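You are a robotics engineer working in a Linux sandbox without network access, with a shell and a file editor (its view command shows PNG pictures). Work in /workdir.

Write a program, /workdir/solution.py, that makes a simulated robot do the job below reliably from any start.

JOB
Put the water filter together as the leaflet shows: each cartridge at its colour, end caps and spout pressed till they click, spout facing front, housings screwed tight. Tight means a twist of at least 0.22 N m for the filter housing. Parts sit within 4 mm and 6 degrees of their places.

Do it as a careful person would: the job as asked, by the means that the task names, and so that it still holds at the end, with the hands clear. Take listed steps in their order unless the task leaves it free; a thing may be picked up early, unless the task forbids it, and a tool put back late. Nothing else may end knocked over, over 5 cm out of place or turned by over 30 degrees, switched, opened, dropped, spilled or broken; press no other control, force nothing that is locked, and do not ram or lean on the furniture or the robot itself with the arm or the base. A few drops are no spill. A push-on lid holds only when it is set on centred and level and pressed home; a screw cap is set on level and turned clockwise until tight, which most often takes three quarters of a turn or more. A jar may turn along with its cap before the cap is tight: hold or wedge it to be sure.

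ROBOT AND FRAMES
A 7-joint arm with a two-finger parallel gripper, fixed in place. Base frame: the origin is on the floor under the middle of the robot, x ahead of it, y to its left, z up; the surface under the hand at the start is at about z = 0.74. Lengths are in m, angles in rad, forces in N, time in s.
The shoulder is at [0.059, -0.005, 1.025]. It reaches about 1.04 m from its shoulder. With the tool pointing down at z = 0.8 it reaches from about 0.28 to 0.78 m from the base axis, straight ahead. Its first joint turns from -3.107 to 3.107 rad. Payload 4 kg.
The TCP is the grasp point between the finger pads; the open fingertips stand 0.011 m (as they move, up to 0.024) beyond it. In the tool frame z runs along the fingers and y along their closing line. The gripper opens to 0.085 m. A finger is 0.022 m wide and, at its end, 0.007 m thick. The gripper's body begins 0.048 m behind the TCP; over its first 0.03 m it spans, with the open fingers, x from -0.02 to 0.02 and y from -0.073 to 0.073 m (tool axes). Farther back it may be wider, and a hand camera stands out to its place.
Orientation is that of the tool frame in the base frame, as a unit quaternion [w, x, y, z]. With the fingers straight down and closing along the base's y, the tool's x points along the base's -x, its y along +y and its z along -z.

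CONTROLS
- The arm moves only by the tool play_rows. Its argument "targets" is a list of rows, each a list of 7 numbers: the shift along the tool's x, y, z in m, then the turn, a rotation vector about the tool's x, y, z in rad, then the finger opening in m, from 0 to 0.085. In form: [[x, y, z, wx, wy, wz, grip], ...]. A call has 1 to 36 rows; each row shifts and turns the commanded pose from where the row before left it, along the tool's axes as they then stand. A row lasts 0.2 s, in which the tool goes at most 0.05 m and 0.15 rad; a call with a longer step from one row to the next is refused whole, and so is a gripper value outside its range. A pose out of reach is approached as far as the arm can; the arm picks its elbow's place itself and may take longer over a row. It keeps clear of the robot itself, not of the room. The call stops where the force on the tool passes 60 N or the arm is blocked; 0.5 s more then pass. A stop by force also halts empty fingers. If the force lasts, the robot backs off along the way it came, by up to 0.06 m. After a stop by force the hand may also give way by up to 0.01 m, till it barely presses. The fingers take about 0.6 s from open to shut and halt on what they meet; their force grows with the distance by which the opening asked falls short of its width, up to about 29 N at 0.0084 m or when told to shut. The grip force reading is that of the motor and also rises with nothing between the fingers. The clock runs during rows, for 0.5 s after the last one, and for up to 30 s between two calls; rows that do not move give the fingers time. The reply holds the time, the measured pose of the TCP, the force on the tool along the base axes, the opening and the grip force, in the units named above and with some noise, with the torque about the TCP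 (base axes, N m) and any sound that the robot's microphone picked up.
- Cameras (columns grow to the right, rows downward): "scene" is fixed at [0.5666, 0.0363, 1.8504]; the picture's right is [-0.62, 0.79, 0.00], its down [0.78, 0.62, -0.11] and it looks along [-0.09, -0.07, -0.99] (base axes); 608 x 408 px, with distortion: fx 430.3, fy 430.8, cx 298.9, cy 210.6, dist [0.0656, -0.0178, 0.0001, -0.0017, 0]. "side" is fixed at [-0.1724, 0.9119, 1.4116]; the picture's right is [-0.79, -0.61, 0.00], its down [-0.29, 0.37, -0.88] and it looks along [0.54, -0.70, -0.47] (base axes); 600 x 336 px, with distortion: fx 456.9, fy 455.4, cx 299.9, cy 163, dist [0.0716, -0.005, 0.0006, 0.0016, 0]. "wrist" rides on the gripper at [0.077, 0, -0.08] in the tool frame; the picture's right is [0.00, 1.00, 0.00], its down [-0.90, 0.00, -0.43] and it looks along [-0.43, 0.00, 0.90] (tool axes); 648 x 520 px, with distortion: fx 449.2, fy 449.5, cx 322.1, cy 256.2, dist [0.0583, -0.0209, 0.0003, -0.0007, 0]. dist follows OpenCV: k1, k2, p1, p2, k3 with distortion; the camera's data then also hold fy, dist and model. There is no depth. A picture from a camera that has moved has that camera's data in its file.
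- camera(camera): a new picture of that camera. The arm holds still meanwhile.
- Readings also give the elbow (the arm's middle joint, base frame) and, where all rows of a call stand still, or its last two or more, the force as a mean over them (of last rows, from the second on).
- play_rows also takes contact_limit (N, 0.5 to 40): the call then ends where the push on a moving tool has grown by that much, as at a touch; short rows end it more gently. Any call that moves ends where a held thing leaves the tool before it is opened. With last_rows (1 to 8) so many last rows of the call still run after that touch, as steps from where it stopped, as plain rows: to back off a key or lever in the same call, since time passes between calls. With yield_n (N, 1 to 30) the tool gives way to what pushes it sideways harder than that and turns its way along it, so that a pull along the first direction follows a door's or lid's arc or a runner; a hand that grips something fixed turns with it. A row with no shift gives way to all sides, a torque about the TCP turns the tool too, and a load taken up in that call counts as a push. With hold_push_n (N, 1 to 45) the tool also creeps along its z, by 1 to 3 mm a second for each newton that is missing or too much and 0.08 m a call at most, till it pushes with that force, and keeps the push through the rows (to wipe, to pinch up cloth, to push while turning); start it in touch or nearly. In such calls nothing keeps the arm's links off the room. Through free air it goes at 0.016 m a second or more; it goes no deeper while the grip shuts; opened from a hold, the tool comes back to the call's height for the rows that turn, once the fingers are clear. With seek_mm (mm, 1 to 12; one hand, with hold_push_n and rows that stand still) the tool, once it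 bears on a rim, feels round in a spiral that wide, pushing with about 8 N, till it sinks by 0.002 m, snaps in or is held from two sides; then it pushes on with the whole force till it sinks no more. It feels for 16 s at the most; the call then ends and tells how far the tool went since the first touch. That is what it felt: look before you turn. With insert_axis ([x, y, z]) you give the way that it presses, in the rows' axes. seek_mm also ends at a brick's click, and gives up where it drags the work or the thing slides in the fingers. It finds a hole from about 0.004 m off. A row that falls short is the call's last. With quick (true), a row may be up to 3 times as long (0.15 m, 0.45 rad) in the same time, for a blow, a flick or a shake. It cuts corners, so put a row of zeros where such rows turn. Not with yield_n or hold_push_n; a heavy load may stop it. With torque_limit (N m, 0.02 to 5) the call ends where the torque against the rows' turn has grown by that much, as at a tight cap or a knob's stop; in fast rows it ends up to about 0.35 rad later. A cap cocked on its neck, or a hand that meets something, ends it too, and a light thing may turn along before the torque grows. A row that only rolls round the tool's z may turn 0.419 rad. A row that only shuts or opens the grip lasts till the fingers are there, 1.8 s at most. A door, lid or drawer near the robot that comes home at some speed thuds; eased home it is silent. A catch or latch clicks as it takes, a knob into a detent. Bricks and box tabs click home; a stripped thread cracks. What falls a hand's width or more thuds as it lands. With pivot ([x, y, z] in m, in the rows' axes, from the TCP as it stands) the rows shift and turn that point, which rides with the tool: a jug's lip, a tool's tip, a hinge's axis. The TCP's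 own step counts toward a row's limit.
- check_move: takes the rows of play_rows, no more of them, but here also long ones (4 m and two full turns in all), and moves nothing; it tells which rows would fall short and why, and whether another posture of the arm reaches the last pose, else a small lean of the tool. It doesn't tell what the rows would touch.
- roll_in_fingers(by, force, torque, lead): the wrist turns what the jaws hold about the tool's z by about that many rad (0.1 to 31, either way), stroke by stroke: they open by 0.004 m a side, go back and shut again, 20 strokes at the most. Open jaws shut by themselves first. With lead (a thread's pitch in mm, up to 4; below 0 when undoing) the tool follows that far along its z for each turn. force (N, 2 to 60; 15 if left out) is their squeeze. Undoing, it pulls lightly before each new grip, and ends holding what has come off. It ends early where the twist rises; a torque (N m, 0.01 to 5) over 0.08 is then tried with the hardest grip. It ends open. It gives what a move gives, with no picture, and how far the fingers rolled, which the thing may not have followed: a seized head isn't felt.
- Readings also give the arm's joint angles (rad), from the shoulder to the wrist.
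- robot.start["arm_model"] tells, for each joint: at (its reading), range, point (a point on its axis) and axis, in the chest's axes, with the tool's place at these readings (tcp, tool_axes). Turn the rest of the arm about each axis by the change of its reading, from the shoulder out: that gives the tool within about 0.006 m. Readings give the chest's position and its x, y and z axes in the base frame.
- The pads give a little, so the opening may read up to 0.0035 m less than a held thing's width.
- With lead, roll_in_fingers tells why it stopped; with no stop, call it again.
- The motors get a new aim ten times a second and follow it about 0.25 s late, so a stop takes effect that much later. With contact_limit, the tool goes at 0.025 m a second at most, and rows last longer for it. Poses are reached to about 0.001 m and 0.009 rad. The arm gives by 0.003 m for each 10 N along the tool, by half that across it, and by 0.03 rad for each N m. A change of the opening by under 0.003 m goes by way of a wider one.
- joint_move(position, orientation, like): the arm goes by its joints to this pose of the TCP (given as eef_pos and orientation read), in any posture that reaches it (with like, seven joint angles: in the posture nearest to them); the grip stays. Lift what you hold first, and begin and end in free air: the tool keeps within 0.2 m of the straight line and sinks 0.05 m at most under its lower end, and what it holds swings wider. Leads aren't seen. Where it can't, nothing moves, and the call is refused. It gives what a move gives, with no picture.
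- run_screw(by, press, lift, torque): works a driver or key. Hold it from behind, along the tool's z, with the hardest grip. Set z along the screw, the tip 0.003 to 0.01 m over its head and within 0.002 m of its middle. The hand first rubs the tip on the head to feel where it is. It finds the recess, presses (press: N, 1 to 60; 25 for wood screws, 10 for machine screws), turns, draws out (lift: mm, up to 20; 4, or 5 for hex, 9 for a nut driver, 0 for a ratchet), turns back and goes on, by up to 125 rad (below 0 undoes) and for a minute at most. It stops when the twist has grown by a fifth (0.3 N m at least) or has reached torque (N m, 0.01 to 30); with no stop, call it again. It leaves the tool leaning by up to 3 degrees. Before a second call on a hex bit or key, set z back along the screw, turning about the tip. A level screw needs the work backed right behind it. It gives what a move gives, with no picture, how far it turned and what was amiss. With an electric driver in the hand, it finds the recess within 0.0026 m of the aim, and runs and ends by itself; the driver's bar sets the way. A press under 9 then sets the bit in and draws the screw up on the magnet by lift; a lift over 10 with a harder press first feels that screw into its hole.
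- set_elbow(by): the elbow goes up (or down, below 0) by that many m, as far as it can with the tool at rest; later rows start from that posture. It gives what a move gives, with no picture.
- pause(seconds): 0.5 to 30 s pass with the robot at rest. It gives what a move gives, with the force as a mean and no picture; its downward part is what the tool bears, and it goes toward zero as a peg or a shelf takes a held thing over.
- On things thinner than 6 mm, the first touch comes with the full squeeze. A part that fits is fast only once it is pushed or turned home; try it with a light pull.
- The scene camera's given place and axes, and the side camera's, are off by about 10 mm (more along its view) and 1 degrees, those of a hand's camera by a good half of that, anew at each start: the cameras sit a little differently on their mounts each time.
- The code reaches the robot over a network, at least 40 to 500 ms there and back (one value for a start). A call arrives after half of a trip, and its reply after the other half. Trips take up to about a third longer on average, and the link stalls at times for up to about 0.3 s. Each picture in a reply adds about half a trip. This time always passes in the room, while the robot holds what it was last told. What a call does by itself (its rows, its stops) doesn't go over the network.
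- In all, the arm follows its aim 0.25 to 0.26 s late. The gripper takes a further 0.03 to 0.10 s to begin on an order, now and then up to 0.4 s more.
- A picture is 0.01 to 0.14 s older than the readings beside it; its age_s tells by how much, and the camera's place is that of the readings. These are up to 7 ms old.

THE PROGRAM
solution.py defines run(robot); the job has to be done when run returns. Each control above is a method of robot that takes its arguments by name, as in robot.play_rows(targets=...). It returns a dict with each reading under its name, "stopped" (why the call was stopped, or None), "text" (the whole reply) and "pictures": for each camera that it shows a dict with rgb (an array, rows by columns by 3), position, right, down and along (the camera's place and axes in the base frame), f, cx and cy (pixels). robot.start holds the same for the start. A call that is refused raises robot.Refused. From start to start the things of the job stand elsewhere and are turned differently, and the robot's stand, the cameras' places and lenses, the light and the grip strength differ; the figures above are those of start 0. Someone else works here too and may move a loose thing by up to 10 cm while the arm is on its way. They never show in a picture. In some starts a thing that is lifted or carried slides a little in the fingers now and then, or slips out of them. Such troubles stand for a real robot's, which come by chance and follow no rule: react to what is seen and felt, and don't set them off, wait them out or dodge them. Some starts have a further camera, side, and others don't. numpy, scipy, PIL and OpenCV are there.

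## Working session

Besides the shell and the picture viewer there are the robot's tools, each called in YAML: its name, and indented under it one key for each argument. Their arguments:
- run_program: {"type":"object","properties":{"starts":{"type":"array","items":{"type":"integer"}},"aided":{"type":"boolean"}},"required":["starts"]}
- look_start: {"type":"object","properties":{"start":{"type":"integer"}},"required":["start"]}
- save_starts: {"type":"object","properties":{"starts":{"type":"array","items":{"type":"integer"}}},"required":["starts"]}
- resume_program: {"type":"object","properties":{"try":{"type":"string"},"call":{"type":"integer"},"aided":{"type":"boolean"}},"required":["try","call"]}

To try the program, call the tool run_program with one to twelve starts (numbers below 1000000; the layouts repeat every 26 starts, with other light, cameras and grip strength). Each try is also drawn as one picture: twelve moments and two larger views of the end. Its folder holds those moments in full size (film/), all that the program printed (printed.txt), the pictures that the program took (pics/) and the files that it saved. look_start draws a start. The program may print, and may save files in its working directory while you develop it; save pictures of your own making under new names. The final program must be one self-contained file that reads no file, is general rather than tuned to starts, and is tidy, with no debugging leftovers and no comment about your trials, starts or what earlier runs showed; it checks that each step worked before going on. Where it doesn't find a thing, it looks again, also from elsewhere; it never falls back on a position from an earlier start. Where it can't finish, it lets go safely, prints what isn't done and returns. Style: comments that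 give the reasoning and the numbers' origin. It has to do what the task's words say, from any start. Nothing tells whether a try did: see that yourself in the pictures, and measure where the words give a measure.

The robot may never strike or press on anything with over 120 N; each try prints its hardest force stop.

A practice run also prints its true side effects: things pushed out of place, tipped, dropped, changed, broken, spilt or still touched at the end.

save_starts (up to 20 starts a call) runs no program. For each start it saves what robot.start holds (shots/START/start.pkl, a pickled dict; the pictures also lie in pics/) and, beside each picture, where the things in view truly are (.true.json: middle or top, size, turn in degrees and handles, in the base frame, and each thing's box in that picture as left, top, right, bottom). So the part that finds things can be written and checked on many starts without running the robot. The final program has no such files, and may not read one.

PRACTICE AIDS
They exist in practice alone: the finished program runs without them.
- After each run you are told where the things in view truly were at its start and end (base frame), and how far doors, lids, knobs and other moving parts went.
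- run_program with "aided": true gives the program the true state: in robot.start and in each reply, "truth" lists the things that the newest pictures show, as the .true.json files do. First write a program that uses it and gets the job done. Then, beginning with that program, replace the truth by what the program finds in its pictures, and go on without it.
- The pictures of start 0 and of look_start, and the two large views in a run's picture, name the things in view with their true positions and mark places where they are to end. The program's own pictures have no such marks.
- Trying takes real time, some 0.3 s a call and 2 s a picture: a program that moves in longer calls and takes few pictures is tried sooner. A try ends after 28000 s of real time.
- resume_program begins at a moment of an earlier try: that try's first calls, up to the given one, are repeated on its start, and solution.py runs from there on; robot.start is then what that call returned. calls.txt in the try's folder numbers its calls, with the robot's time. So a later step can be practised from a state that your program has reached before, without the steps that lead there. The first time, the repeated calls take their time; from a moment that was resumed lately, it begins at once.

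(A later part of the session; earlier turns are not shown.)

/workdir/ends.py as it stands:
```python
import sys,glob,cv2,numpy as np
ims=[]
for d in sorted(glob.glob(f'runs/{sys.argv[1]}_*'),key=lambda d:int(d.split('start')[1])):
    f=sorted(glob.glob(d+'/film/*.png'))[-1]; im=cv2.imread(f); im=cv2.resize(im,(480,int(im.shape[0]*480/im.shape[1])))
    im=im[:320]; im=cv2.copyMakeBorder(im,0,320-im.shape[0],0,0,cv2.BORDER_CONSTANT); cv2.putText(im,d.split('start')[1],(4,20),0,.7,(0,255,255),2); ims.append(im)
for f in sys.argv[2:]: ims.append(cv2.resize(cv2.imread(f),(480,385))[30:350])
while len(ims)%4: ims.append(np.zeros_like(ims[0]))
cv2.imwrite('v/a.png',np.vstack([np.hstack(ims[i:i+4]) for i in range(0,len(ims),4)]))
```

run_program:
  starts: [525,554,582,611,638,665,692,719,746,773,800,827]

```text
start 525: the program ran to its end; ended at 963 s after 398 calls; force stops 0; side effects: none; picture: runs/034_start525/film.png
truly, at the start (base frame, m): water filter base middle [0.479, -0.006, 0.763], turned 150.0 degrees; housing gasket middle [0.451, 0.404, 0.758], turned -102.0 degrees; sediment cartridge middle [0.711, 0.24, 0.786], turned -102.0 degrees; housing gasket middle [0.434, 0.321, 0.758], turned -102.0 degrees; carbon cartridge middle [0.789, 0.421, 0.786], turned -91.0 degrees; housing gasket middle [0.417, 0.238, 0.758], turned -102.0 degrees; mineral cartridge middle [0.551, 0.169, 0.786], turned -71.0 degrees; cartridge end cap middle [0.649, 0.411, 0.747], turned -53.0 degrees; filter housing middle [0.426, -0.199, 0.795], turned -60.0 degrees; cartridge end cap middle [0.653, 0.329, 0.747], turned -29.0 degrees; filter housing middle [0.419, -0.312, 0.795], turned 32.0 degrees; cartridge end cap middle [0.542, 0.266,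 0.747], turned -66.0 degrees; filter housing middle [0.698, -0.234, 0.795], turned -83.0 degrees; filter spout middle [0.608, -0.42, 0.831], turned -91.0 degrees; water filter leaflet middle [0.866, -0.054, 0.873], turned -92.0 degrees; spout block middle [0.623, -0.421, 0.752], turned -91.0 degrees
truly, at the end (base frame, m): water filter base middle [0.48, -0.006, 0.763], turned 150.0 degrees; housing gasket middle [0.413, 0.031, 0.77], turned -71.0 degrees; sediment cartridge middle [0.567, -0.056, 0.814], turned -117.0 degrees; housing gasket middle [0.49, -0.013, 0.77], turned -86.0 degrees; carbon cartridge middle [0.49, -0.012, 0.814], turned -166.0 degrees; housing gasket middle [0.566, -0.056, 0.77], turned -86.0 degrees; mineral cartridge middle [0.414, 0.032, 0.814], turned -86.0 degrees; cartridge end cap middle [0.414, 0.032, 0.86], turned -127.0 degrees; filter housing middle [0.566, -0.056, 0.828], turned -40.0 degrees; cartridge end cap middle [0.49, -0.012, 0.86], turned -59.0 degrees; filter housing middle [0.49, -0.012, 0.828], turned 69.0 degrees; cartridge end cap middle [0.567, -0.056, 0.86], turned -96.0 degrees; filter housing middle [0.414, 0.031, 0.828], turned -77.0 degrees; filter spout middle [0.37, 0.088, 0.854], turned 150.0 degrees; gasket rest middle [0.434, 0.321, 0.748], turned -102.0 degrees
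done: finding the parts
done: gasket at the white label
done: gasket at the black label
done: gasket at the green label
done: cartridge at the white label
done: cartridge at the black label
done: cartridge at the green label
done: end cap at the white label
done: end cap at the black label
done: end cap at the green label
done: housing at the white label
done: housing at the black label
done: housing at the green label
done: spout
the filter is assembled

start 554: the program ran to its end; ended at 879 s after 383 calls; force stops 0; side effects: none; picture: runs/034_start554/film.png
truly, at the start (base frame, m): water filter base middle [0.575, 0.063, 0.763], turned -21.0 degrees; housing gasket middle [0.381, 0.439, 0.758], turned -84.0 degrees; sediment cartridge middle [0.788, 0.275, 0.786], turned -103.0 degrees; housing gasket middle [0.39, 0.355, 0.758], turned -84.0 degrees; carbon cartridge middle [0.751, 0.444, 0.786], turned -115.0 degrees; housing gasket middle [0.4, 0.27, 0.758], turned -84.0 degrees; mineral cartridge middle [0.545, 0.275, 0.786], turned 113.0 degrees; cartridge end cap middle [0.55, 0.382, 0.747], turned -82.0 degrees; filter housing middle [0.417, -0.203, 0.795], turned 81.0 degrees; cartridge end cap middle [0.655, 0.228, 0.747], turned -83.0 degrees; filter housing middle [0.535, -0.268, 0.795], turned -83.0 degrees; cartridge end cap middle [0.556, 0.22, 0.747], turned -84.0 degrees; filter housing middle [0.535, -0.137, 0.795], turned -73.0 degrees; filter spout middle [0.686, -0.415, 0.831], turned -120.0 degrees; spout block middle [0.698, -0.423, 0.752], turned -120.0 degrees
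truly, at the end (base frame, m): water filter base middle [0.575, 0.063, 0.763], turned -21.0 degrees; housing gasket middle [0.646, 0.037, 0.77], turned -91.0 degrees; sediment cartridge middle [0.482, 0.099, 0.814], turned -153.0 degrees; housing gasket middle [0.564, 0.067, 0.77], turned -105.0 degrees; carbon cartridge middle [0.564, 0.068, 0.814], turned 179.0 degrees; housing gasket middle [0.481, 0.1, 0.77], turned -105.0 degrees; mineral cartridge middle [0.646, 0.037, 0.814], turned 91.0 degrees; cartridge end cap middle [0.564, 0.068, 0.86], turned -117.0 degrees; filter housing middle [0.481, 0.099, 0.828], turned 112.0 degrees; cartridge end cap middle [0.646, 0.037, 0.86], turned -89.0 degrees; filter housing middle [0.646, 0.036, 0.828], turned -58.0 degrees; cartridge end cap middle [0.482, 0.099, 0.86], turned -104.0 degrees; filter housing middle [0.563, 0.068, 0.828], turned -60.0 degrees; filter spout middle [0.698, -0.013, 0.854], turned -21.0 degrees; water filter leaflet middle [0.918, -0.026, 0.873], turned -95.0 degrees
done: finding the parts
done: gasket at the white label
done: gasket at the black label
done: gasket at the green label
done: cartridge at the white label
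done: cartridge at the black label
done: cartridge at the green label
done: end cap at the white label
done: end cap at the black label
done: end cap at the green label
done: housing at the white label
done: housing at the black label
done: housing at the green label
done: spout
the filter is assembled

start 582: the program ran to its end; ended at 931 s after 397 calls; force stops 0; side effects: none; picture: runs/034_start582/film.png
truly, at the start (base frame, m): water filter base middle [0.448, 0.158, 0.763], turned -143.0 degrees; housing gasket middle [0.497, 0.556, 0.758], turned -96.0 degrees; sediment cartridge middle [0.698, 0.315, 0.786], turned -34.0 degrees; housing gasket middle [0.488, 0.472, 0.758], turned -96.0 degrees; carbon cartridge middle [0.722, 0.485, 0.786], turned -78.0 degrees; housing gasket middle [0.478, 0.387, 0.758], turned -96.0 degrees; mineral cartridge middle [0.77, 0.315, 0.786], turned -71.0 degrees; cartridge end cap middle [0.655, 0.459, 0.747], turned -105.0 degrees; filter housing middle [0.403, -0.09, 0.795], turned -86.0 degrees; cartridge end cap middle [0.583, 0.429, 0.747], turned -119.0 degrees; filter housing middle [0.51, -0.115, 0.795], turned -61.0 degrees; cartridge end cap middle [0.617, 0.374, 0.747], turned -67.0 degrees; filter housing middle [0.666, -0.046, 0.795], turned -106.0 degrees; filter spout middle [0.532, -0.319, 0.831], turned -85.0 degrees; gasket rest middle [0.488, 0.472, 0.748], turned -96.0 degrees
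truly, at the end (base frame, m): water filter base middle [0.448, 0.158, 0.763], turned -144.0 degrees; housing gasket middle [0.386, 0.113, 0.77], turned -15.0 degrees; sediment cartridge middle [0.528, 0.218, 0.814], turned -42.0 degrees; housing gasket middle [0.457, 0.166, 0.77], turned -45.0 degrees; carbon cartridge middle [0.457, 0.165, 0.814], turned -41.0 degrees; housing gasket middle [0.528, 0.218, 0.77], turned -44.0 degrees; mineral cartridge middle [0.387, 0.114, 0.814], turned -140.0 degrees; cartridge end cap middle [0.387, 0.114, 0.86], turned -85.0 degrees; filter housing middle [0.528, 0.218, 0.828], turned -60.0 degrees; cartridge end cap middle [0.457, 0.165, 0.86], turned -142.0 degrees; filter housing middle [0.458, 0.165, 0.828], turned -34.0 degrees; cartridge end cap middle [0.528, 0.218, 0.86], turned -121.0 degrees; filter housing middle [0.387, 0.113, 0.828], turned -89.0 degrees; filter spout middle [0.317, 0.096, 0.854], turned -143.0 degrees
done: finding the parts
done: gasket at the white label
done: gasket at the black label
done: gasket at the green label
done: cartridge at the white label
done: cartridge at the black label
done: cartridge at the green label
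done: end cap at the white label
done: end cap at the black label
done: end cap at the green label
done: housing at the white label
done: housing at the black label
done: housing at the green label
done: spout
the filter is assembled

start 611: the program ran to its end; ended at 1095 s after 410 calls; force stops 0; side effects: none; picture: runs/034_start611/film.png
truly, at the start (base frame, m): water filter base middle [0.561, 0.047, 0.763], turned -139.0 degrees; housing gasket middle [0.513, 0.457, 0.758], turned -112.0 degrees; sediment cartridge middle [0.685, 0.381, 0.786], turned -95.0 degrees; housing gasket middle [0.481, 0.379, 0.758], turned -112.0 degrees; carbon cartridge middle [0.813, 0.317, 0.786], turned -168.0 degrees; housing gasket middle [0.449, 0.3, 0.758], turned -112.0 degrees; mineral cartridge middle [0.675, 0.264, 0.786], turned -113.0 degrees; cartridge end cap middle [0.621, 0.451, 0.747], turned -117.0 degrees; filter housing middle [0.478, -0.18, 0.795], turned -96.0 degrees; cartridge end cap middle [0.622, 0.345, 0.747], turned -101.0 degrees; filter housing middle [0.467, -0.321, 0.795], turned -51.0 degrees; cartridge end cap middle [0.594, 0.236, 0.747], turned -85.0 degrees; filter housing middle [0.599, -0.269, 0.795], turned -92.0 degrees; filter spout middle [0.523, -0.428, 0.831], turned -89.0 degrees
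truly, at the end (base frame, m): water filter base middle [0.562, 0.047, 0.763], turned -139.0 degrees; housing gasket middle [0.504, -0.003, 0.77], turned -105.0 degrees; sediment cartridge middle [0.637, 0.113, 0.814], turned -108.0 degrees; housing gasket middle [0.57, 0.055, 0.77], turned -101.0 degrees; carbon cartridge middle [0.571, 0.055, 0.814], turned 133.0 degrees; housing gasket middle [0.637, 0.113, 0.77], turned -101.0 degrees; mineral cartridge middle [0.504, -0.003, 0.814], turned -147.0 degrees; cartridge end cap middle [0.504, -0.003, 0.86], turned -161.0 degrees; filter housing middle [0.637, 0.113, 0.828], turned -63.0 degrees; cartridge end cap middle [0.571, 0.055, 0.86], turned -120.0 degrees; filter housing middle [0.571, 0.055, 0.828], turned -18.0 degrees; cartridge end cap middle [0.637, 0.113, 0.86], turned -102.0 degrees; filter housing middle [0.505, -0.003, 0.828], turned -72.0 degrees; filter spout middle [0.437, -0.026, 0.854], turned -139.0 degrees
done: finding the parts
done: gasket at the white label
done: gasket at the black label
done: gasket at the green label
done: cartridge at the white label
done: cartridge at the black label
done: cartridge at the green label
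done: end cap at the white label
done: end cap at the black label
done: end cap at the green label
done: housing at the white label
done: housing at the black label
done: housing at the green label
done: spout
the filter is assembled

start 638: the program ran to its end; ended at 906 s after 393 calls; force stops 0; side effects: none; picture: runs/034_start638/film.png
truly, at the start (base frame, m): water filter base middle [0.474, -0.043, 0.763], turned 6.0 degrees; housing gasket middle [0.474, 0.332, 0.758], turned -90.0 degrees; sediment cartridge middle [0.659, 0.285, 0.786], turned -59.0 degrees; housing gasket middle [0.474, 0.247, 0.758], turned -90.0 degrees; carbon cartridge middle [0.757, 0.378, 0.786], turned -71.0 degrees; housing gasket middle [0.475, 0.162, 0.758], turned -90.0 degrees; mineral cartridge middle [0.734, 0.116, 0.786], turned -62.0 degrees; cartridge end cap middle [0.668, 0.406, 0.747], turned -108.0 degrees; filter housing middle [0.494, -0.242, 0.795], turned -81.0 degrees; cartridge end cap middle [0.558, 0.38, 0.747], turned 158.0 degrees; filter housing middle [0.446, -0.334, 0.795], turned -57.0 degrees; cartridge end cap middle [0.652, 0.175, 0.747], turned -48.0 degrees; filter housing middle [0.678, -0.284, 0.795], turned -55.0 degrees; filter spout middle [0.613, -0.42, 0.831], turned -80.0 degrees
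truly, at the end (base frame, m): water filter base middle [0.473, -0.043, 0.763], turned 5.0 degrees; housing gasket middle [0.549, -0.036, 0.77], turned -114.0 degrees; sediment cartridge middle [0.374, -0.053, 0.814], turned -98.0 degrees; housing gasket middle [0.461, -0.044, 0.77], turned -100.0 degrees; carbon cartridge middle [0.461, -0.044, 0.814], turned -65.0 degrees; housing gasket middle [0.373, -0.052, 0.77], turned -114.0 degrees; mineral cartridge middle [0.549, -0.035, 0.814], turned -87.0 degrees; cartridge end cap middle [0.549, -0.035, 0.86], turned -148.0 degrees; filter housing middle [0.374, -0.053, 0.828], turned -71.0 degrees; cartridge end cap middle [0.461, -0.044, 0.86], turned 118.0 degrees; filter housing middle [0.461, -0.044, 0.828], turned -32.0 degrees; cartridge end cap middle [0.374, -0.053, 0.86], turned -75.0 degrees; filter housing middle [0.549, -0.036, 0.828], turned -44.0 degrees; filter spout middle [0.617, -0.057, 0.854], turned 6.0 degrees; water filter leaflet middle [0.897, 0.083, 0.873], turned -92.0 degrees
done: finding the parts
done: gasket at the white label
done: gasket at the black label
done: gasket at the green label
done: cartridge at the white label
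done: cartridge at the black label
done: cartridge at the green label
done: end cap at the white label
done: end cap at the black label
done: end cap at the green label
done: housing at the white label
done: housing at the black label
done: housing at the green label
done: spout
the filter is assembled

start 665: the program ran to its end; ended at 1008 s after 405 calls; force stops 0; side effects: none; picture: runs/034_start665/film.png
truly, at the start (base frame, m): water filter base middle [0.549, 0.136, 0.763], turned 87.0 degrees; housing gasket middle [0.409, 0.553, 0.758], turned -63.0 degrees; sediment cartridge middle [0.796, 0.393, 0.786], turned 162.0 degrees; housing gasket middle [0.447, 0.477, 0.758], turned -63.0 degrees; carbon cartridge middle [0.717, 0.513, 0.786], turned -72.0 degrees; housing gasket middle [0.486, 0.402, 0.758], turned -63.0 degrees; mineral cartridge middle [0.679, 0.322, 0.786], turned -60.0 degrees; cartridge end cap middle [0.581, 0.531, 0.747], turned -94.0 degrees; filter housing middle [0.439, -0.116, 0.795], turned -64.0 degrees; cartridge end cap middle [0.603, 0.445, 0.747], turned -60.0 degrees; filter housing middle [0.516, -0.23, 0.795], turned -87.0 degrees; cartridge end cap middle [0.574, 0.387, 0.747], turned -57.0 degrees; filter housing middle [0.619, -0.146, 0.795], turned -83.0 degrees; filter spout middle [0.608, -0.282, 0.831], turned -93.0 degrees; water filter leaflet middle [0.821, 0.019, 0.873], turned -79.0 degrees
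truly, at the end (base frame, m): water filter base middle [0.545, 0.135, 0.763], turned 86.0 degrees; housing gasket middle [0.551, 0.21, 0.77], turned -82.0 degrees; sediment cartridge middle [0.538, 0.035, 0.814], turned 173.0 degrees; housing gasket middle [0.544, 0.123, 0.77], turned -68.0 degrees; carbon cartridge middle [0.545, 0.124, 0.814], turned -61.0 degrees; housing gasket middle [0.537, 0.035, 0.77], turned -83.0 degrees; mineral cartridge middle [0.55, 0.211, 0.814], turned -50.0 degrees; cartridge end cap middle [0.55, 0.211, 0.86], turned -114.0 degrees; filter housing middle [0.538, 0.035, 0.828], turned -67.0 degrees; cartridge end cap middle [0.545, 0.124, 0.86], turned -95.0 degrees; filter housing middle [0.544, 0.123, 0.828], turned -90.0 degrees; cartridge end cap middle [0.538, 0.035, 0.86], turned -91.0 degrees; filter housing middle [0.551, 0.211, 0.828], turned -41.0 degrees; filter spout middle [0.584, 0.275, 0.854], turned 86.0 degrees; gasket rest middle [0.447, 0.477, 0.748], turned -63.0 degrees; water filter leaflet middle [0.821, 0.019, 0.873], turned -79.0 degrees
done: finding the parts
done: gasket at the white label
done: gasket at the black label
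done: gasket at the green label
done: cartridge at the white label
done: cartridge at the black label
done: cartridge at the green label
done: end cap at the white label
done: end cap at the black label
done: end cap at the green label
done: housing at the white label
done: housing at the black label
done: housing at the green label
done: spout
the filter is assembled

start 692: the program ran to its end; ended at 1172 s after 535 calls; force stops 0; side effects: none; picture: runs/034_start692/film.png
truly, at the start (base frame, m): water filter base middle [0.596, 0.012, 0.763], turned -151.0 degrees; housing gasket middle [0.586, 0.395, 0.758], turned -99.0 degrees; sediment cartridge middle [0.723, 0.295, 0.786], turned -28.0 degrees; housing gasket middle [0.573, 0.311, 0.758], turned -99.0 degrees; carbon cartridge middle [0.868, 0.264, 0.786], turned -93.0 degrees; housing gasket middle [0.561, 0.227, 0.758], turned -99.0 degrees; mineral cartridge middle [0.812, 0.2, 0.786], turned -120.0 degrees; cartridge end cap middle [0.662, 0.345, 0.747], turned 9.0 degrees; filter housing middle [0.61, -0.216, 0.795], turned -165.0 degrees; cartridge end cap middle [0.723, 0.214, 0.747], turned 15.0 degrees; filter housing middle [0.482, -0.353, 0.795], turned -81.0 degrees; cartridge end cap middle [0.662, 0.222, 0.747], turned 167.0 degrees; filter housing middle [0.609, -0.319, 0.795], turned -142.0 degrees; filter spout middle [0.582, -0.462, 0.831], turned -96.0 degrees
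truly, at the end (base frame, m): water filter base middle [0.596, 0.013, 0.763], turned -150.0 degrees; housing gasket middle [0.53, -0.025, 0.77], turned -100.0 degrees; sediment cartridge middle [0.683, 0.063, 0.814], turned -59.0 degrees; housing gasket middle [0.606, 0.019, 0.77], turned -114.0 degrees; carbon cartridge middle [0.607, 0.019, 0.814], turned -148.0 degrees; housing gasket middle [0.683, 0.063, 0.77], turned -124.0 degrees; mineral cartridge middle [0.53, -0.025, 0.814], turned 180.0 degrees; cartridge end cap middle [0.607, 0.019, 0.86], turned -22.0 degrees; filter housing middle [0.606, 0.019, 0.828], turned -144.0 degrees; cartridge end cap middle [0.53, -0.025, 0.86], turned 0.0 degrees; filter housing middle [0.682, 0.063, 0.828], turned -65.0 degrees; cartridge end cap middle [0.683, 0.062, 0.861], turned 158.0 degrees; filter housing middle [0.53, -0.025, 0.828], turned -119.0 degrees; filter spout middle [0.459, -0.034, 0.854], turned -150.0 degrees
done: finding the parts
done: gasket at the white label
done: gasket at the black label
done: gasket at the green label
done: cartridge at the white label
done: cartridge at the black label
done: cartridge at the green label
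done: end cap at the white label
done: end cap at the black label
done: end cap at the green label
done: housing at the white label
housing at the black label: a move was stopped: stopped in row 8: the held thing left the tool; the commanded pose is now the measured one
done: housing at the black label
done: housing at the green label
spout: a move was stopped: stopped in row 13: the held thing left the tool; the commanded pose is now the measured one
done: spout
the filter is assembled

start 719: the program ran to its end; ended at 875 s after 394 calls; force stops 0; side effects: none; picture: runs/034_start719/film.png
truly, at the start (base frame, m): water filter base middle [0.537, -0.005, 0.763], turned 12.0 degrees; housing gasket middle [0.499, 0.408, 0.758], turned -96.0 degrees; sediment cartridge middle [0.734, 0.217, 0.786], turned -70.0 degrees; housing gasket middle [0.49, 0.324, 0.758], turned -96.0 degrees; carbon cartridge middle [0.774, 0.399, 0.786], turned -70.0 degrees; housing gasket middle [0.48, 0.239, 0.758], turned -96.0 degrees; mineral cartridge middle [0.656, 0.168, 0.786], turned -70.0 degrees; cartridge end cap middle [0.628, 0.405, 0.747], turned -55.0 degrees; filter housing middle [0.493, -0.237, 0.795], turned -65.0 degrees; cartridge end cap middle [0.688, 0.321, 0.747], turned -71.0 degrees; filter housing middle [0.51, -0.349, 0.795], turned -74.0 degrees; cartridge end cap middle [0.582, 0.264, 0.747], turned -117.0 degrees; filter housing middle [0.678, -0.22, 0.795], turned -178.0 degrees; filter spout middle [0.783, -0.321, 0.831], turned -84.0 degrees
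truly, at the end (base frame, m): water filter base middle [0.537, -0.005, 0.763], turned 12.0 degrees; housing gasket middle [0.612, 0.011, 0.77], turned -101.0 degrees; sediment cartridge middle [0.44, -0.025, 0.814], turned -149.0 degrees; housing gasket middle [0.526, -0.008, 0.77], turned -115.0 degrees; carbon cartridge middle [0.525, -0.008, 0.814], turned -57.0 degrees; housing gasket middle [0.44, -0.025, 0.77], turned -68.0 degrees; mineral cartridge middle [0.612, 0.011, 0.814], turned -88.0 degrees; cartridge end cap middle [0.525, -0.008, 0.86], turned -88.0 degrees; filter housing middle [0.439, -0.026, 0.828], turned -47.0 degrees; cartridge end cap middle [0.612, 0.011, 0.86], turned -105.0 degrees; filter housing middle [0.526, -0.007, 0.828], turned -43.0 degrees; cartridge end cap middle [0.44, -0.025, 0.86], turned -152.0 degrees; filter housing middle [0.612, 0.011, 0.828], turned -178.0 degrees; filter spout middle [0.682, -0.003, 0.854], turned 12.0 degrees; water filter leaflet middle [0.879, 0.079, 0.873], turned -89.0 degrees
done: finding the parts
done: gasket at the white label
done: gasket at the black label
done: gasket at the green label
done: cartridge at the white label
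done: cartridge at the black label
done: cartridge at the green label
done: end cap at the white label
done: end cap at the black label
done: end cap at the green label
done: housing at the white label
done: housing at the black label
done: housing at the green label
done: spout
the filter is assembled

start 746: the program ran to its end; ended at 1098 s after 453 calls; force stops 0; side effects: none; picture: runs/034_start746/film.png
truly, at the start (base frame, m): water filter base middle [0.422, -0.134, 0.763], turned 25.0 degrees; housing gasket middle [0.421, 0.345, 0.758], turned -66.0 degrees; sediment cartridge middle [0.777, 0.123, 0.786], turned -81.0 degrees; housing gasket middle [0.455, 0.268, 0.758], turned -66.0 degrees; carbon cartridge middle [0.744, 0.274, 0.786], turned -100.0 degrees; housing gasket middle [0.489, 0.19, 0.758], turned -66.0 degrees; mineral cartridge middle [0.61, 0.082, 0.786], turned 55.0 degrees; cartridge end cap middle [0.631, 0.362, 0.747], turned -97.0 degrees; filter housing middle [0.455, -0.31, 0.795], turned -99.0 degrees; cartridge end cap middle [0.678, 0.203, 0.747], turned -99.0 degrees; filter housing middle [0.53, -0.415, 0.795], turned 53.0 degrees; cartridge end cap middle [0.72, 0.104, 0.747], turned -108.0 degrees; filter housing middle [0.578, -0.323, 0.795], turned -88.0 degrees; filter spout middle [0.644, -0.524, 0.831], turned -115.0 degrees
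truly, at the end (base frame, m): water filter base middle [0.421, -0.133, 0.763], turned 24.0 degrees; housing gasket middle [0.49, -0.102, 0.77], turned -133.0 degrees; sediment cartridge middle [0.329, -0.173, 0.814], turned 168.0 degrees; housing gasket middle [0.409, -0.137, 0.77], turned -88.0 degrees; carbon cartridge middle [0.41, -0.137, 0.814], turned 163.0 degrees; housing gasket middle [0.33, -0.173, 0.77], turned -148.0 degrees; mineral cartridge middle [0.491, -0.103, 0.814], turned 19.0 degrees; cartridge end cap middle [0.491, -0.103, 0.86], turned -148.0 degrees; filter housing middle [0.329, -0.173, 0.828], turned -97.0 degrees; cartridge end cap middle [0.329, -0.173, 0.86], turned -150.0 degrees; filter housing middle [0.49, -0.102, 0.828], turned 74.0 degrees; cartridge end cap middle [0.41, -0.137, 0.86], turned -143.0 degrees; filter housing middle [0.41, -0.137, 0.828], turned -91.0 degrees; filter spout middle [0.562, -0.101, 0.854], turned 24.0 degrees; water filter leaflet middle [0.833, -0.196, 0.873], turned -105.0 degrees
done: finding the parts
done: gasket at the white label
done: gasket at the black label
done: gasket at the green label
done: cartridge at the white label
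done: cartridge at the black label
done: cartridge at the green label
done: end cap at the white label
done: end cap at the black label
done: end cap at the green label
done: housing at the white label
done: housing at the black label
housing at the green label: the housing is not where it was
done: housing at the green label
done: spout
the filter is assembled

start 773: the program ran to its end; ended at 1017 s after 420 calls; force stops 0; side effects: none; picture: runs/034_start773/film.png
truly, at the start (base frame, m): water filter base middle [0.597, -0.07, 0.763], turned 165.0 degrees; housing gasket middle [0.531, 0.393, 0.758], turned -80.0 degrees; sediment cartridge middle [0.751, 0.261, 0.786], turned -67.0 degrees; housing gasket middle [0.545, 0.309, 0.758], turned -80.0 degrees; carbon cartridge middle [0.804, 0.392, 0.786], turned -87.0 degrees; housing gasket middle [0.559, 0.225, 0.758], turned -80.0 degrees; mineral cartridge middle [0.753, 0.16, 0.786], turned -125.0 degrees; cartridge end cap middle [0.706, 0.376, 0.747], turned -114.0 degrees; filter housing middle [0.477, -0.221, 0.795], turned -76.0 degrees; cartridge end cap middle [0.644, 0.325, 0.747], turned -103.0 degrees; filter housing middle [0.569, -0.32, 0.795], turned -119.0 degrees; cartridge end cap middle [0.658, 0.16, 0.747], turned -56.0 degrees; filter housing middle [0.636, -0.224, 0.795], turned -68.0 degrees; filter spout middle [0.65, -0.431, 0.831], turned -111.0 degrees; gasket rest middle [0.545, 0.309, 0.748], turned -80.0 degrees
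truly, at the end (base frame, m): water filter base middle [0.598, -0.07, 0.763], turned 165.0 degrees; housing gasket middle [0.525, -0.05, 0.77], turned -111.0 degrees; sediment cartridge middle [0.695, -0.096, 0.814], turned -97.0 degrees; housing gasket middle [0.609, -0.073, 0.77], turned -80.0 degrees; carbon cartridge middle [0.609, -0.073, 0.814], turned -87.0 degrees; housing gasket middle [0.694, -0.096, 0.77], turned -80.0 degrees; mineral cartridge middle [0.524, -0.051, 0.814], turned -169.0 degrees; cartridge end cap middle [0.524, -0.051, 0.86], turned -114.0 degrees; filter housing middle [0.694, -0.096, 0.828], turned -75.0 degrees; cartridge end cap middle [0.609, -0.073, 0.86], turned -148.0 degrees; filter housing middle [0.609, -0.073, 0.828], turned -109.0 degrees; cartridge end cap middle [0.695, -0.096, 0.86], turned -85.0 degrees; filter housing middle [0.525, -0.05, 0.828], turned -66.0 degrees; filter spout middle [0.468, -0.006, 0.854], turned 165.0 degrees
done: finding the parts
done: gasket at the white label
done: gasket at the black label
done: gasket at the green label
done: cartridge at the white label
done: cartridge at the black label
done: cartridge at the green label
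done: end cap at the white label
done: end cap at the black label
done: end cap at the green label
done: housing at the white label
done: housing at the black label
done: housing at the green label
done: spout
the filter is assembled

start 800: the program ran to its end; ended at 903 s after 376 calls; force stops 0; side effects: none; picture: runs/034_start800/film.png
truly, at the start (base frame, m): water filter base middle [0.522, -0.054, 0.763], turned -1.0 degrees; housing gasket middle [0.454, 0.3, 0.758], turned -96.0 degrees; sediment cartridge middle [0.789, 0.152, 0.786], turned -78.0 degrees; housing gasket middle [0.445, 0.216, 0.758], turned -96.0 degrees; carbon cartridge middle [0.787, 0.345, 0.786], turned -82.0 degrees; housing gasket middle [0.436, 0.131, 0.758], turned -96.0 degrees; mineral cartridge middle [0.703, 0.225, 0.786], turned -95.0 degrees; cartridge end cap middle [0.531, 0.367, 0.747], turned 166.0 degrees; filter housing middle [0.597, -0.191, 0.795], turned -80.0 degrees; cartridge end cap middle [0.548, 0.243, 0.747], turned -79.0 degrees; filter housing middle [0.483, -0.369, 0.795], turned -115.0 degrees; cartridge end cap middle [0.631, 0.084, 0.747], turned -127.0 degrees; filter housing middle [0.653, -0.334, 0.795], turned -73.0 degrees; filter spout middle [0.54, -0.498, 0.831], turned -111.0 degrees; water filter leaflet middle [0.862, -0.139, 0.873], turned -103.0 degrees
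truly, at the end (base frame, m): water filter base middle [0.522, -0.054, 0.763], turned -1.0 degrees; housing gasket middle [0.598, -0.055, 0.77], turned -112.0 degrees; sediment cartridge middle [0.422, -0.053, 0.814], turned -154.0 degrees; housing gasket middle [0.509, -0.054, 0.77], turned -112.0 degrees; carbon cartridge middle [0.51, -0.054, 0.814], turned -83.0 degrees; housing gasket middle [0.422, -0.053, 0.77], turned -67.0 degrees; mineral cartridge middle [0.598, -0.055, 0.814], turned -111.0 degrees; cartridge end cap middle [0.598, -0.055, 0.86], turned 119.0 degrees; filter housing middle [0.51, -0.054, 0.828], turned -76.0 degrees; cartridge end cap middle [0.422, -0.053, 0.86], turned -127.0 degrees; filter housing middle [0.422, -0.053, 0.828], turned -80.0 degrees; cartridge end cap middle [0.51, -0.054, 0.86], turned -143.0 degrees; filter housing middle [0.598, -0.056, 0.828], turned -54.0 degrees; filter spout middle [0.664, -0.084, 0.854], turned -1.0 degrees; water filter leaflet middle [0.862, -0.139, 0.873], turned -103.0 degrees
done: finding the parts
done: gasket at the white label
done: gasket at the black label
done: gasket at the green label
done: cartridge at the white label
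done: cartridge at the black label
done: cartridge at the green label
done: end cap at the white label
done: end cap at the black label
done: end cap at the green label
done: housing at the white label
done: housing at the black label
done: housing at the green label
done: spout
the filter is assembled

start 827: the program ran to its end; ended at 926 s after 396 calls; force stops 0; side effects: none; picture: runs/034_start827/film.png
truly, at the start (base frame, m): water filter base middle [0.55, 0.071, 0.763], turned -4.0 degrees; housing gasket middle [0.468, 0.462, 0.758], turned -109.0 degrees; sediment cartridge middle [0.718, 0.278, 0.786], turned -119.0 degrees; housing gasket middle [0.44, 0.382, 0.758], turned -109.0 degrees; carbon cartridge middle [0.806, 0.489, 0.786], turned -173.0 degrees; housing gasket middle [0.412, 0.301, 0.758], turned -109.0 degrees; mineral cartridge middle [0.732, 0.204, 0.786], turned -158.0 degrees; cartridge end cap middle [0.694, 0.46, 0.747], turned 125.0 degrees; filter housing middle [0.457, -0.152, 0.795], turned -109.0 degrees; cartridge end cap middle [0.576, 0.351, 0.747], turned -123.0 degrees; filter housing middle [0.468, -0.289, 0.795], turned -107.0 degrees; cartridge end cap middle [0.652, 0.253, 0.747], turned -110.0 degrees; filter housing middle [0.634, -0.188, 0.795], turned -83.0 degrees; filter spout middle [0.777, -0.223, 0.831], turned -56.0 degrees; gasket rest middle [0.44, 0.382, 0.748], turned -109.0 degrees; water filter leaflet middle [0.912, 0.149, 0.873], turned -84.0 degrees
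truly, at the end (base frame, m): water filter base middle [0.55, 0.073, 0.763], turned -4.0 degrees; housing gasket middle [0.625, 0.067, 0.77], turned -98.0 degrees; sediment cartridge middle [0.451, 0.079, 0.814], turned 135.0 degrees; housing gasket middle [0.538, 0.073, 0.77], turned 127.0 degrees; carbon cartridge middle [0.538, 0.074, 0.814], turned -117.0 degrees; housing gasket middle [0.451, 0.08, 0.77], turned -52.0 degrees; mineral cartridge middle [0.625, 0.067, 0.814], turned -161.0 degrees; cartridge end cap middle [0.625, 0.067, 0.86], turned 76.0 degrees; filter housing middle [0.45, 0.08, 0.828], turned -97.0 degrees; cartridge end cap middle [0.451, 0.079, 0.86], turned -147.0 degrees; filter housing middle [0.538, 0.073, 0.828], turned -79.0 degrees; cartridge end cap middle [0.538, 0.074, 0.86], turned -129.0 degrees; filter housing middle [0.626, 0.067, 0.828], turned -77.0 degrees; filter spout middle [0.69, 0.035, 0.854], turned -4.0 degrees; water filter leaflet middle [0.912, 0.149, 0.873], turned -84.0 degrees; spout block middle [0.789, -0.215, 0.752], turned -56.0 degrees
done: finding the parts
done: gasket at the white label
done: gasket at the black label
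done: gasket at the green label
done: cartridge at the white label
done: cartridge at the black label
done: cartridge at the green label
done: end cap at the white label
done: end cap at the black label
done: end cap at the green label
done: housing at the white label
done: housing at the black label
done: housing at the green label
done: spout
the filter is assembled
```

```bash
cd /workdir && cmp solution.py final_v2.py && echo same && wc -l solution.py && python3 ends.py 034 && ls -la v/a.png && ls runs | tail -20
```

```text
same
2343 solution.py
-rw-r--r-- 1 agent agent 2388206 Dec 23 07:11 v/a.png
031_start212
031_start240
031_start267
031_start295
031_start323
031_start350
032_start17
033_start17
034_start525
034_start554
034_start582
034_start611
034_start638
034_start665
034_start692
034_start719
034_start746
034_start773
034_start800
034_start827
```

View /workdir/v/a.png

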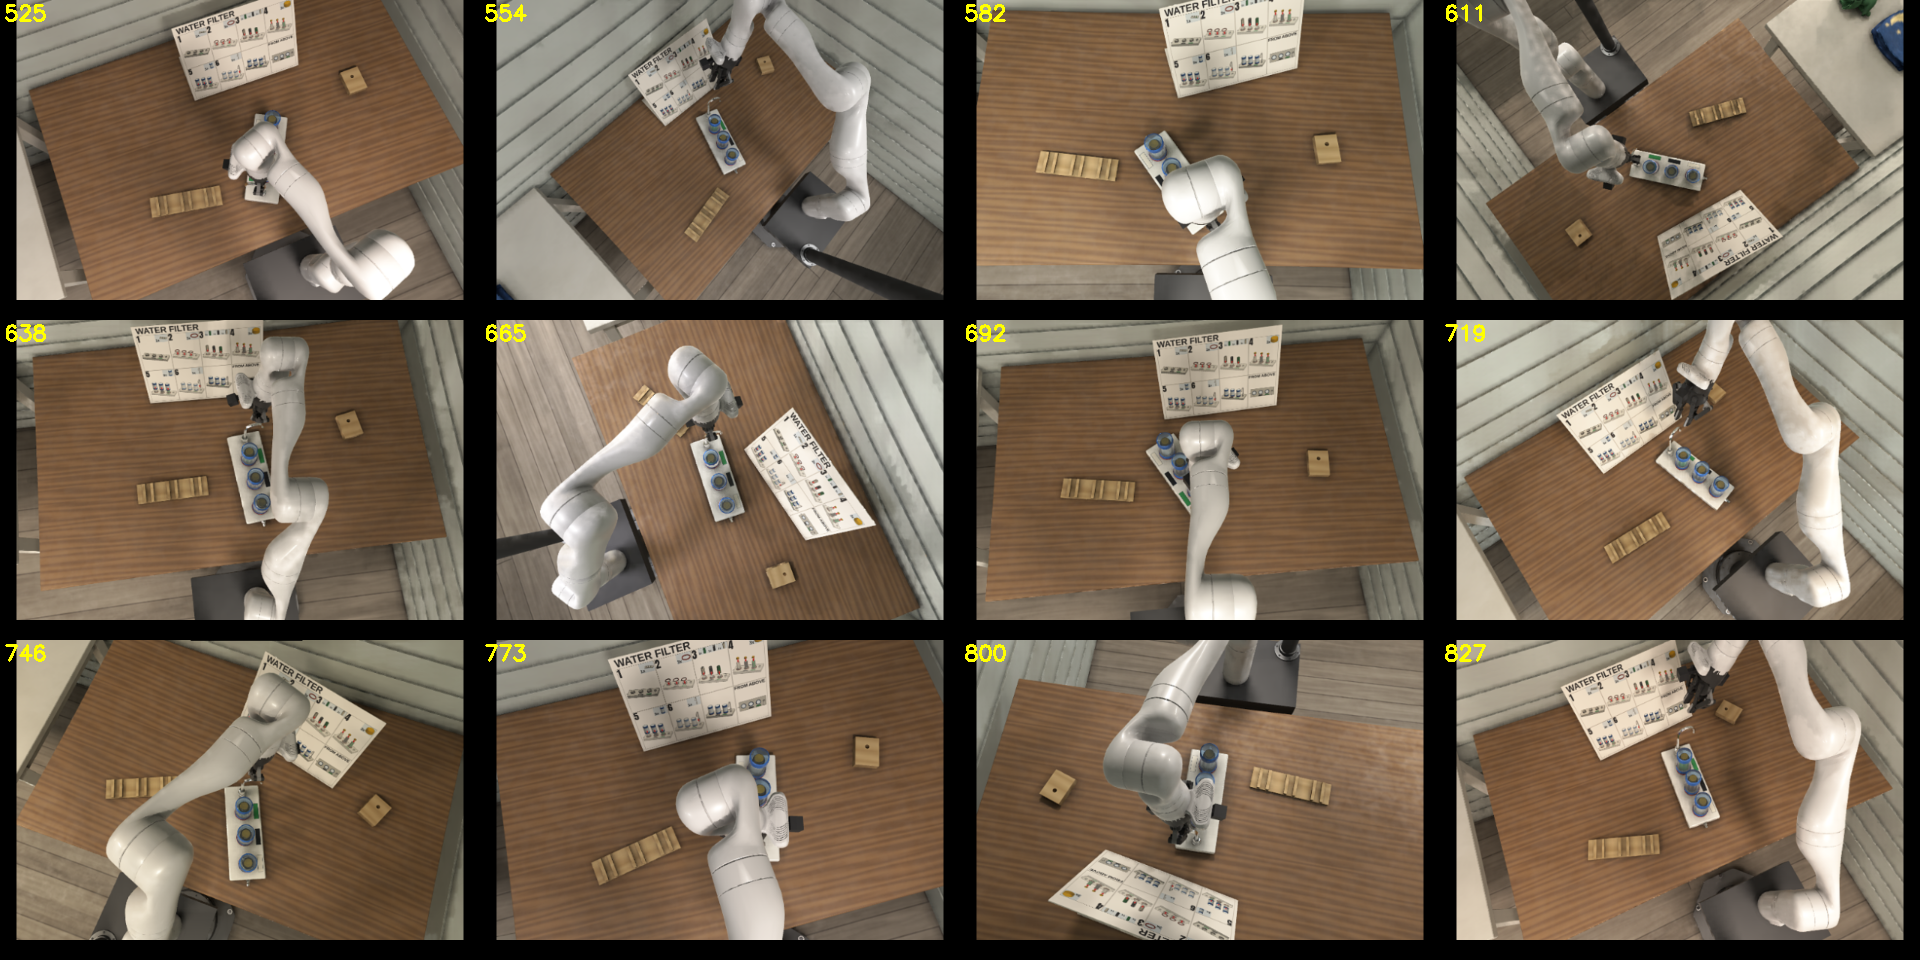

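```bash
cd /workdir && ls runs/034_start692 && cat runs/034_start692/printed.txt && echo ---- && cat runs/034_start746/printed.txt
```

```text
calls.txt
film
film.png
pics
printed.txt
solution.py
done: finding the parts
done: gasket at the white label
done: gasket at the black label
done: gasket at the green label
done: cartridge at the white label
done: cartridge at the black label
done: cartridge at the green label
done: end cap at the white label
done: end cap at the black label
done: end cap at the green label
done: housing at the white label
housing at the black label: a move was stopped: stopped in row 8: the held thing left the tool; the commanded pose is now the measured one
done: housing at the black label
done: housing at the green label
spout: a move was stopped: stopped in row 13: the held thing left the tool; the commanded pose is now the measured one
done: spout
the filter is assembled
----
done: finding the parts
done: gasket at the white label
done: gasket at the black label
done: gasket at the green label
done: cartridge at the white label
done: cartridge at the black label
done: cartridge at the green label
done: end cap at the white label
done: end cap at the black label
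done: end cap at the green label
done: housing at the white label
done: housing at the black label
housing at the green label: the housing is not where it was
done: housing at the green label
done: spout
the filter is assembled
```

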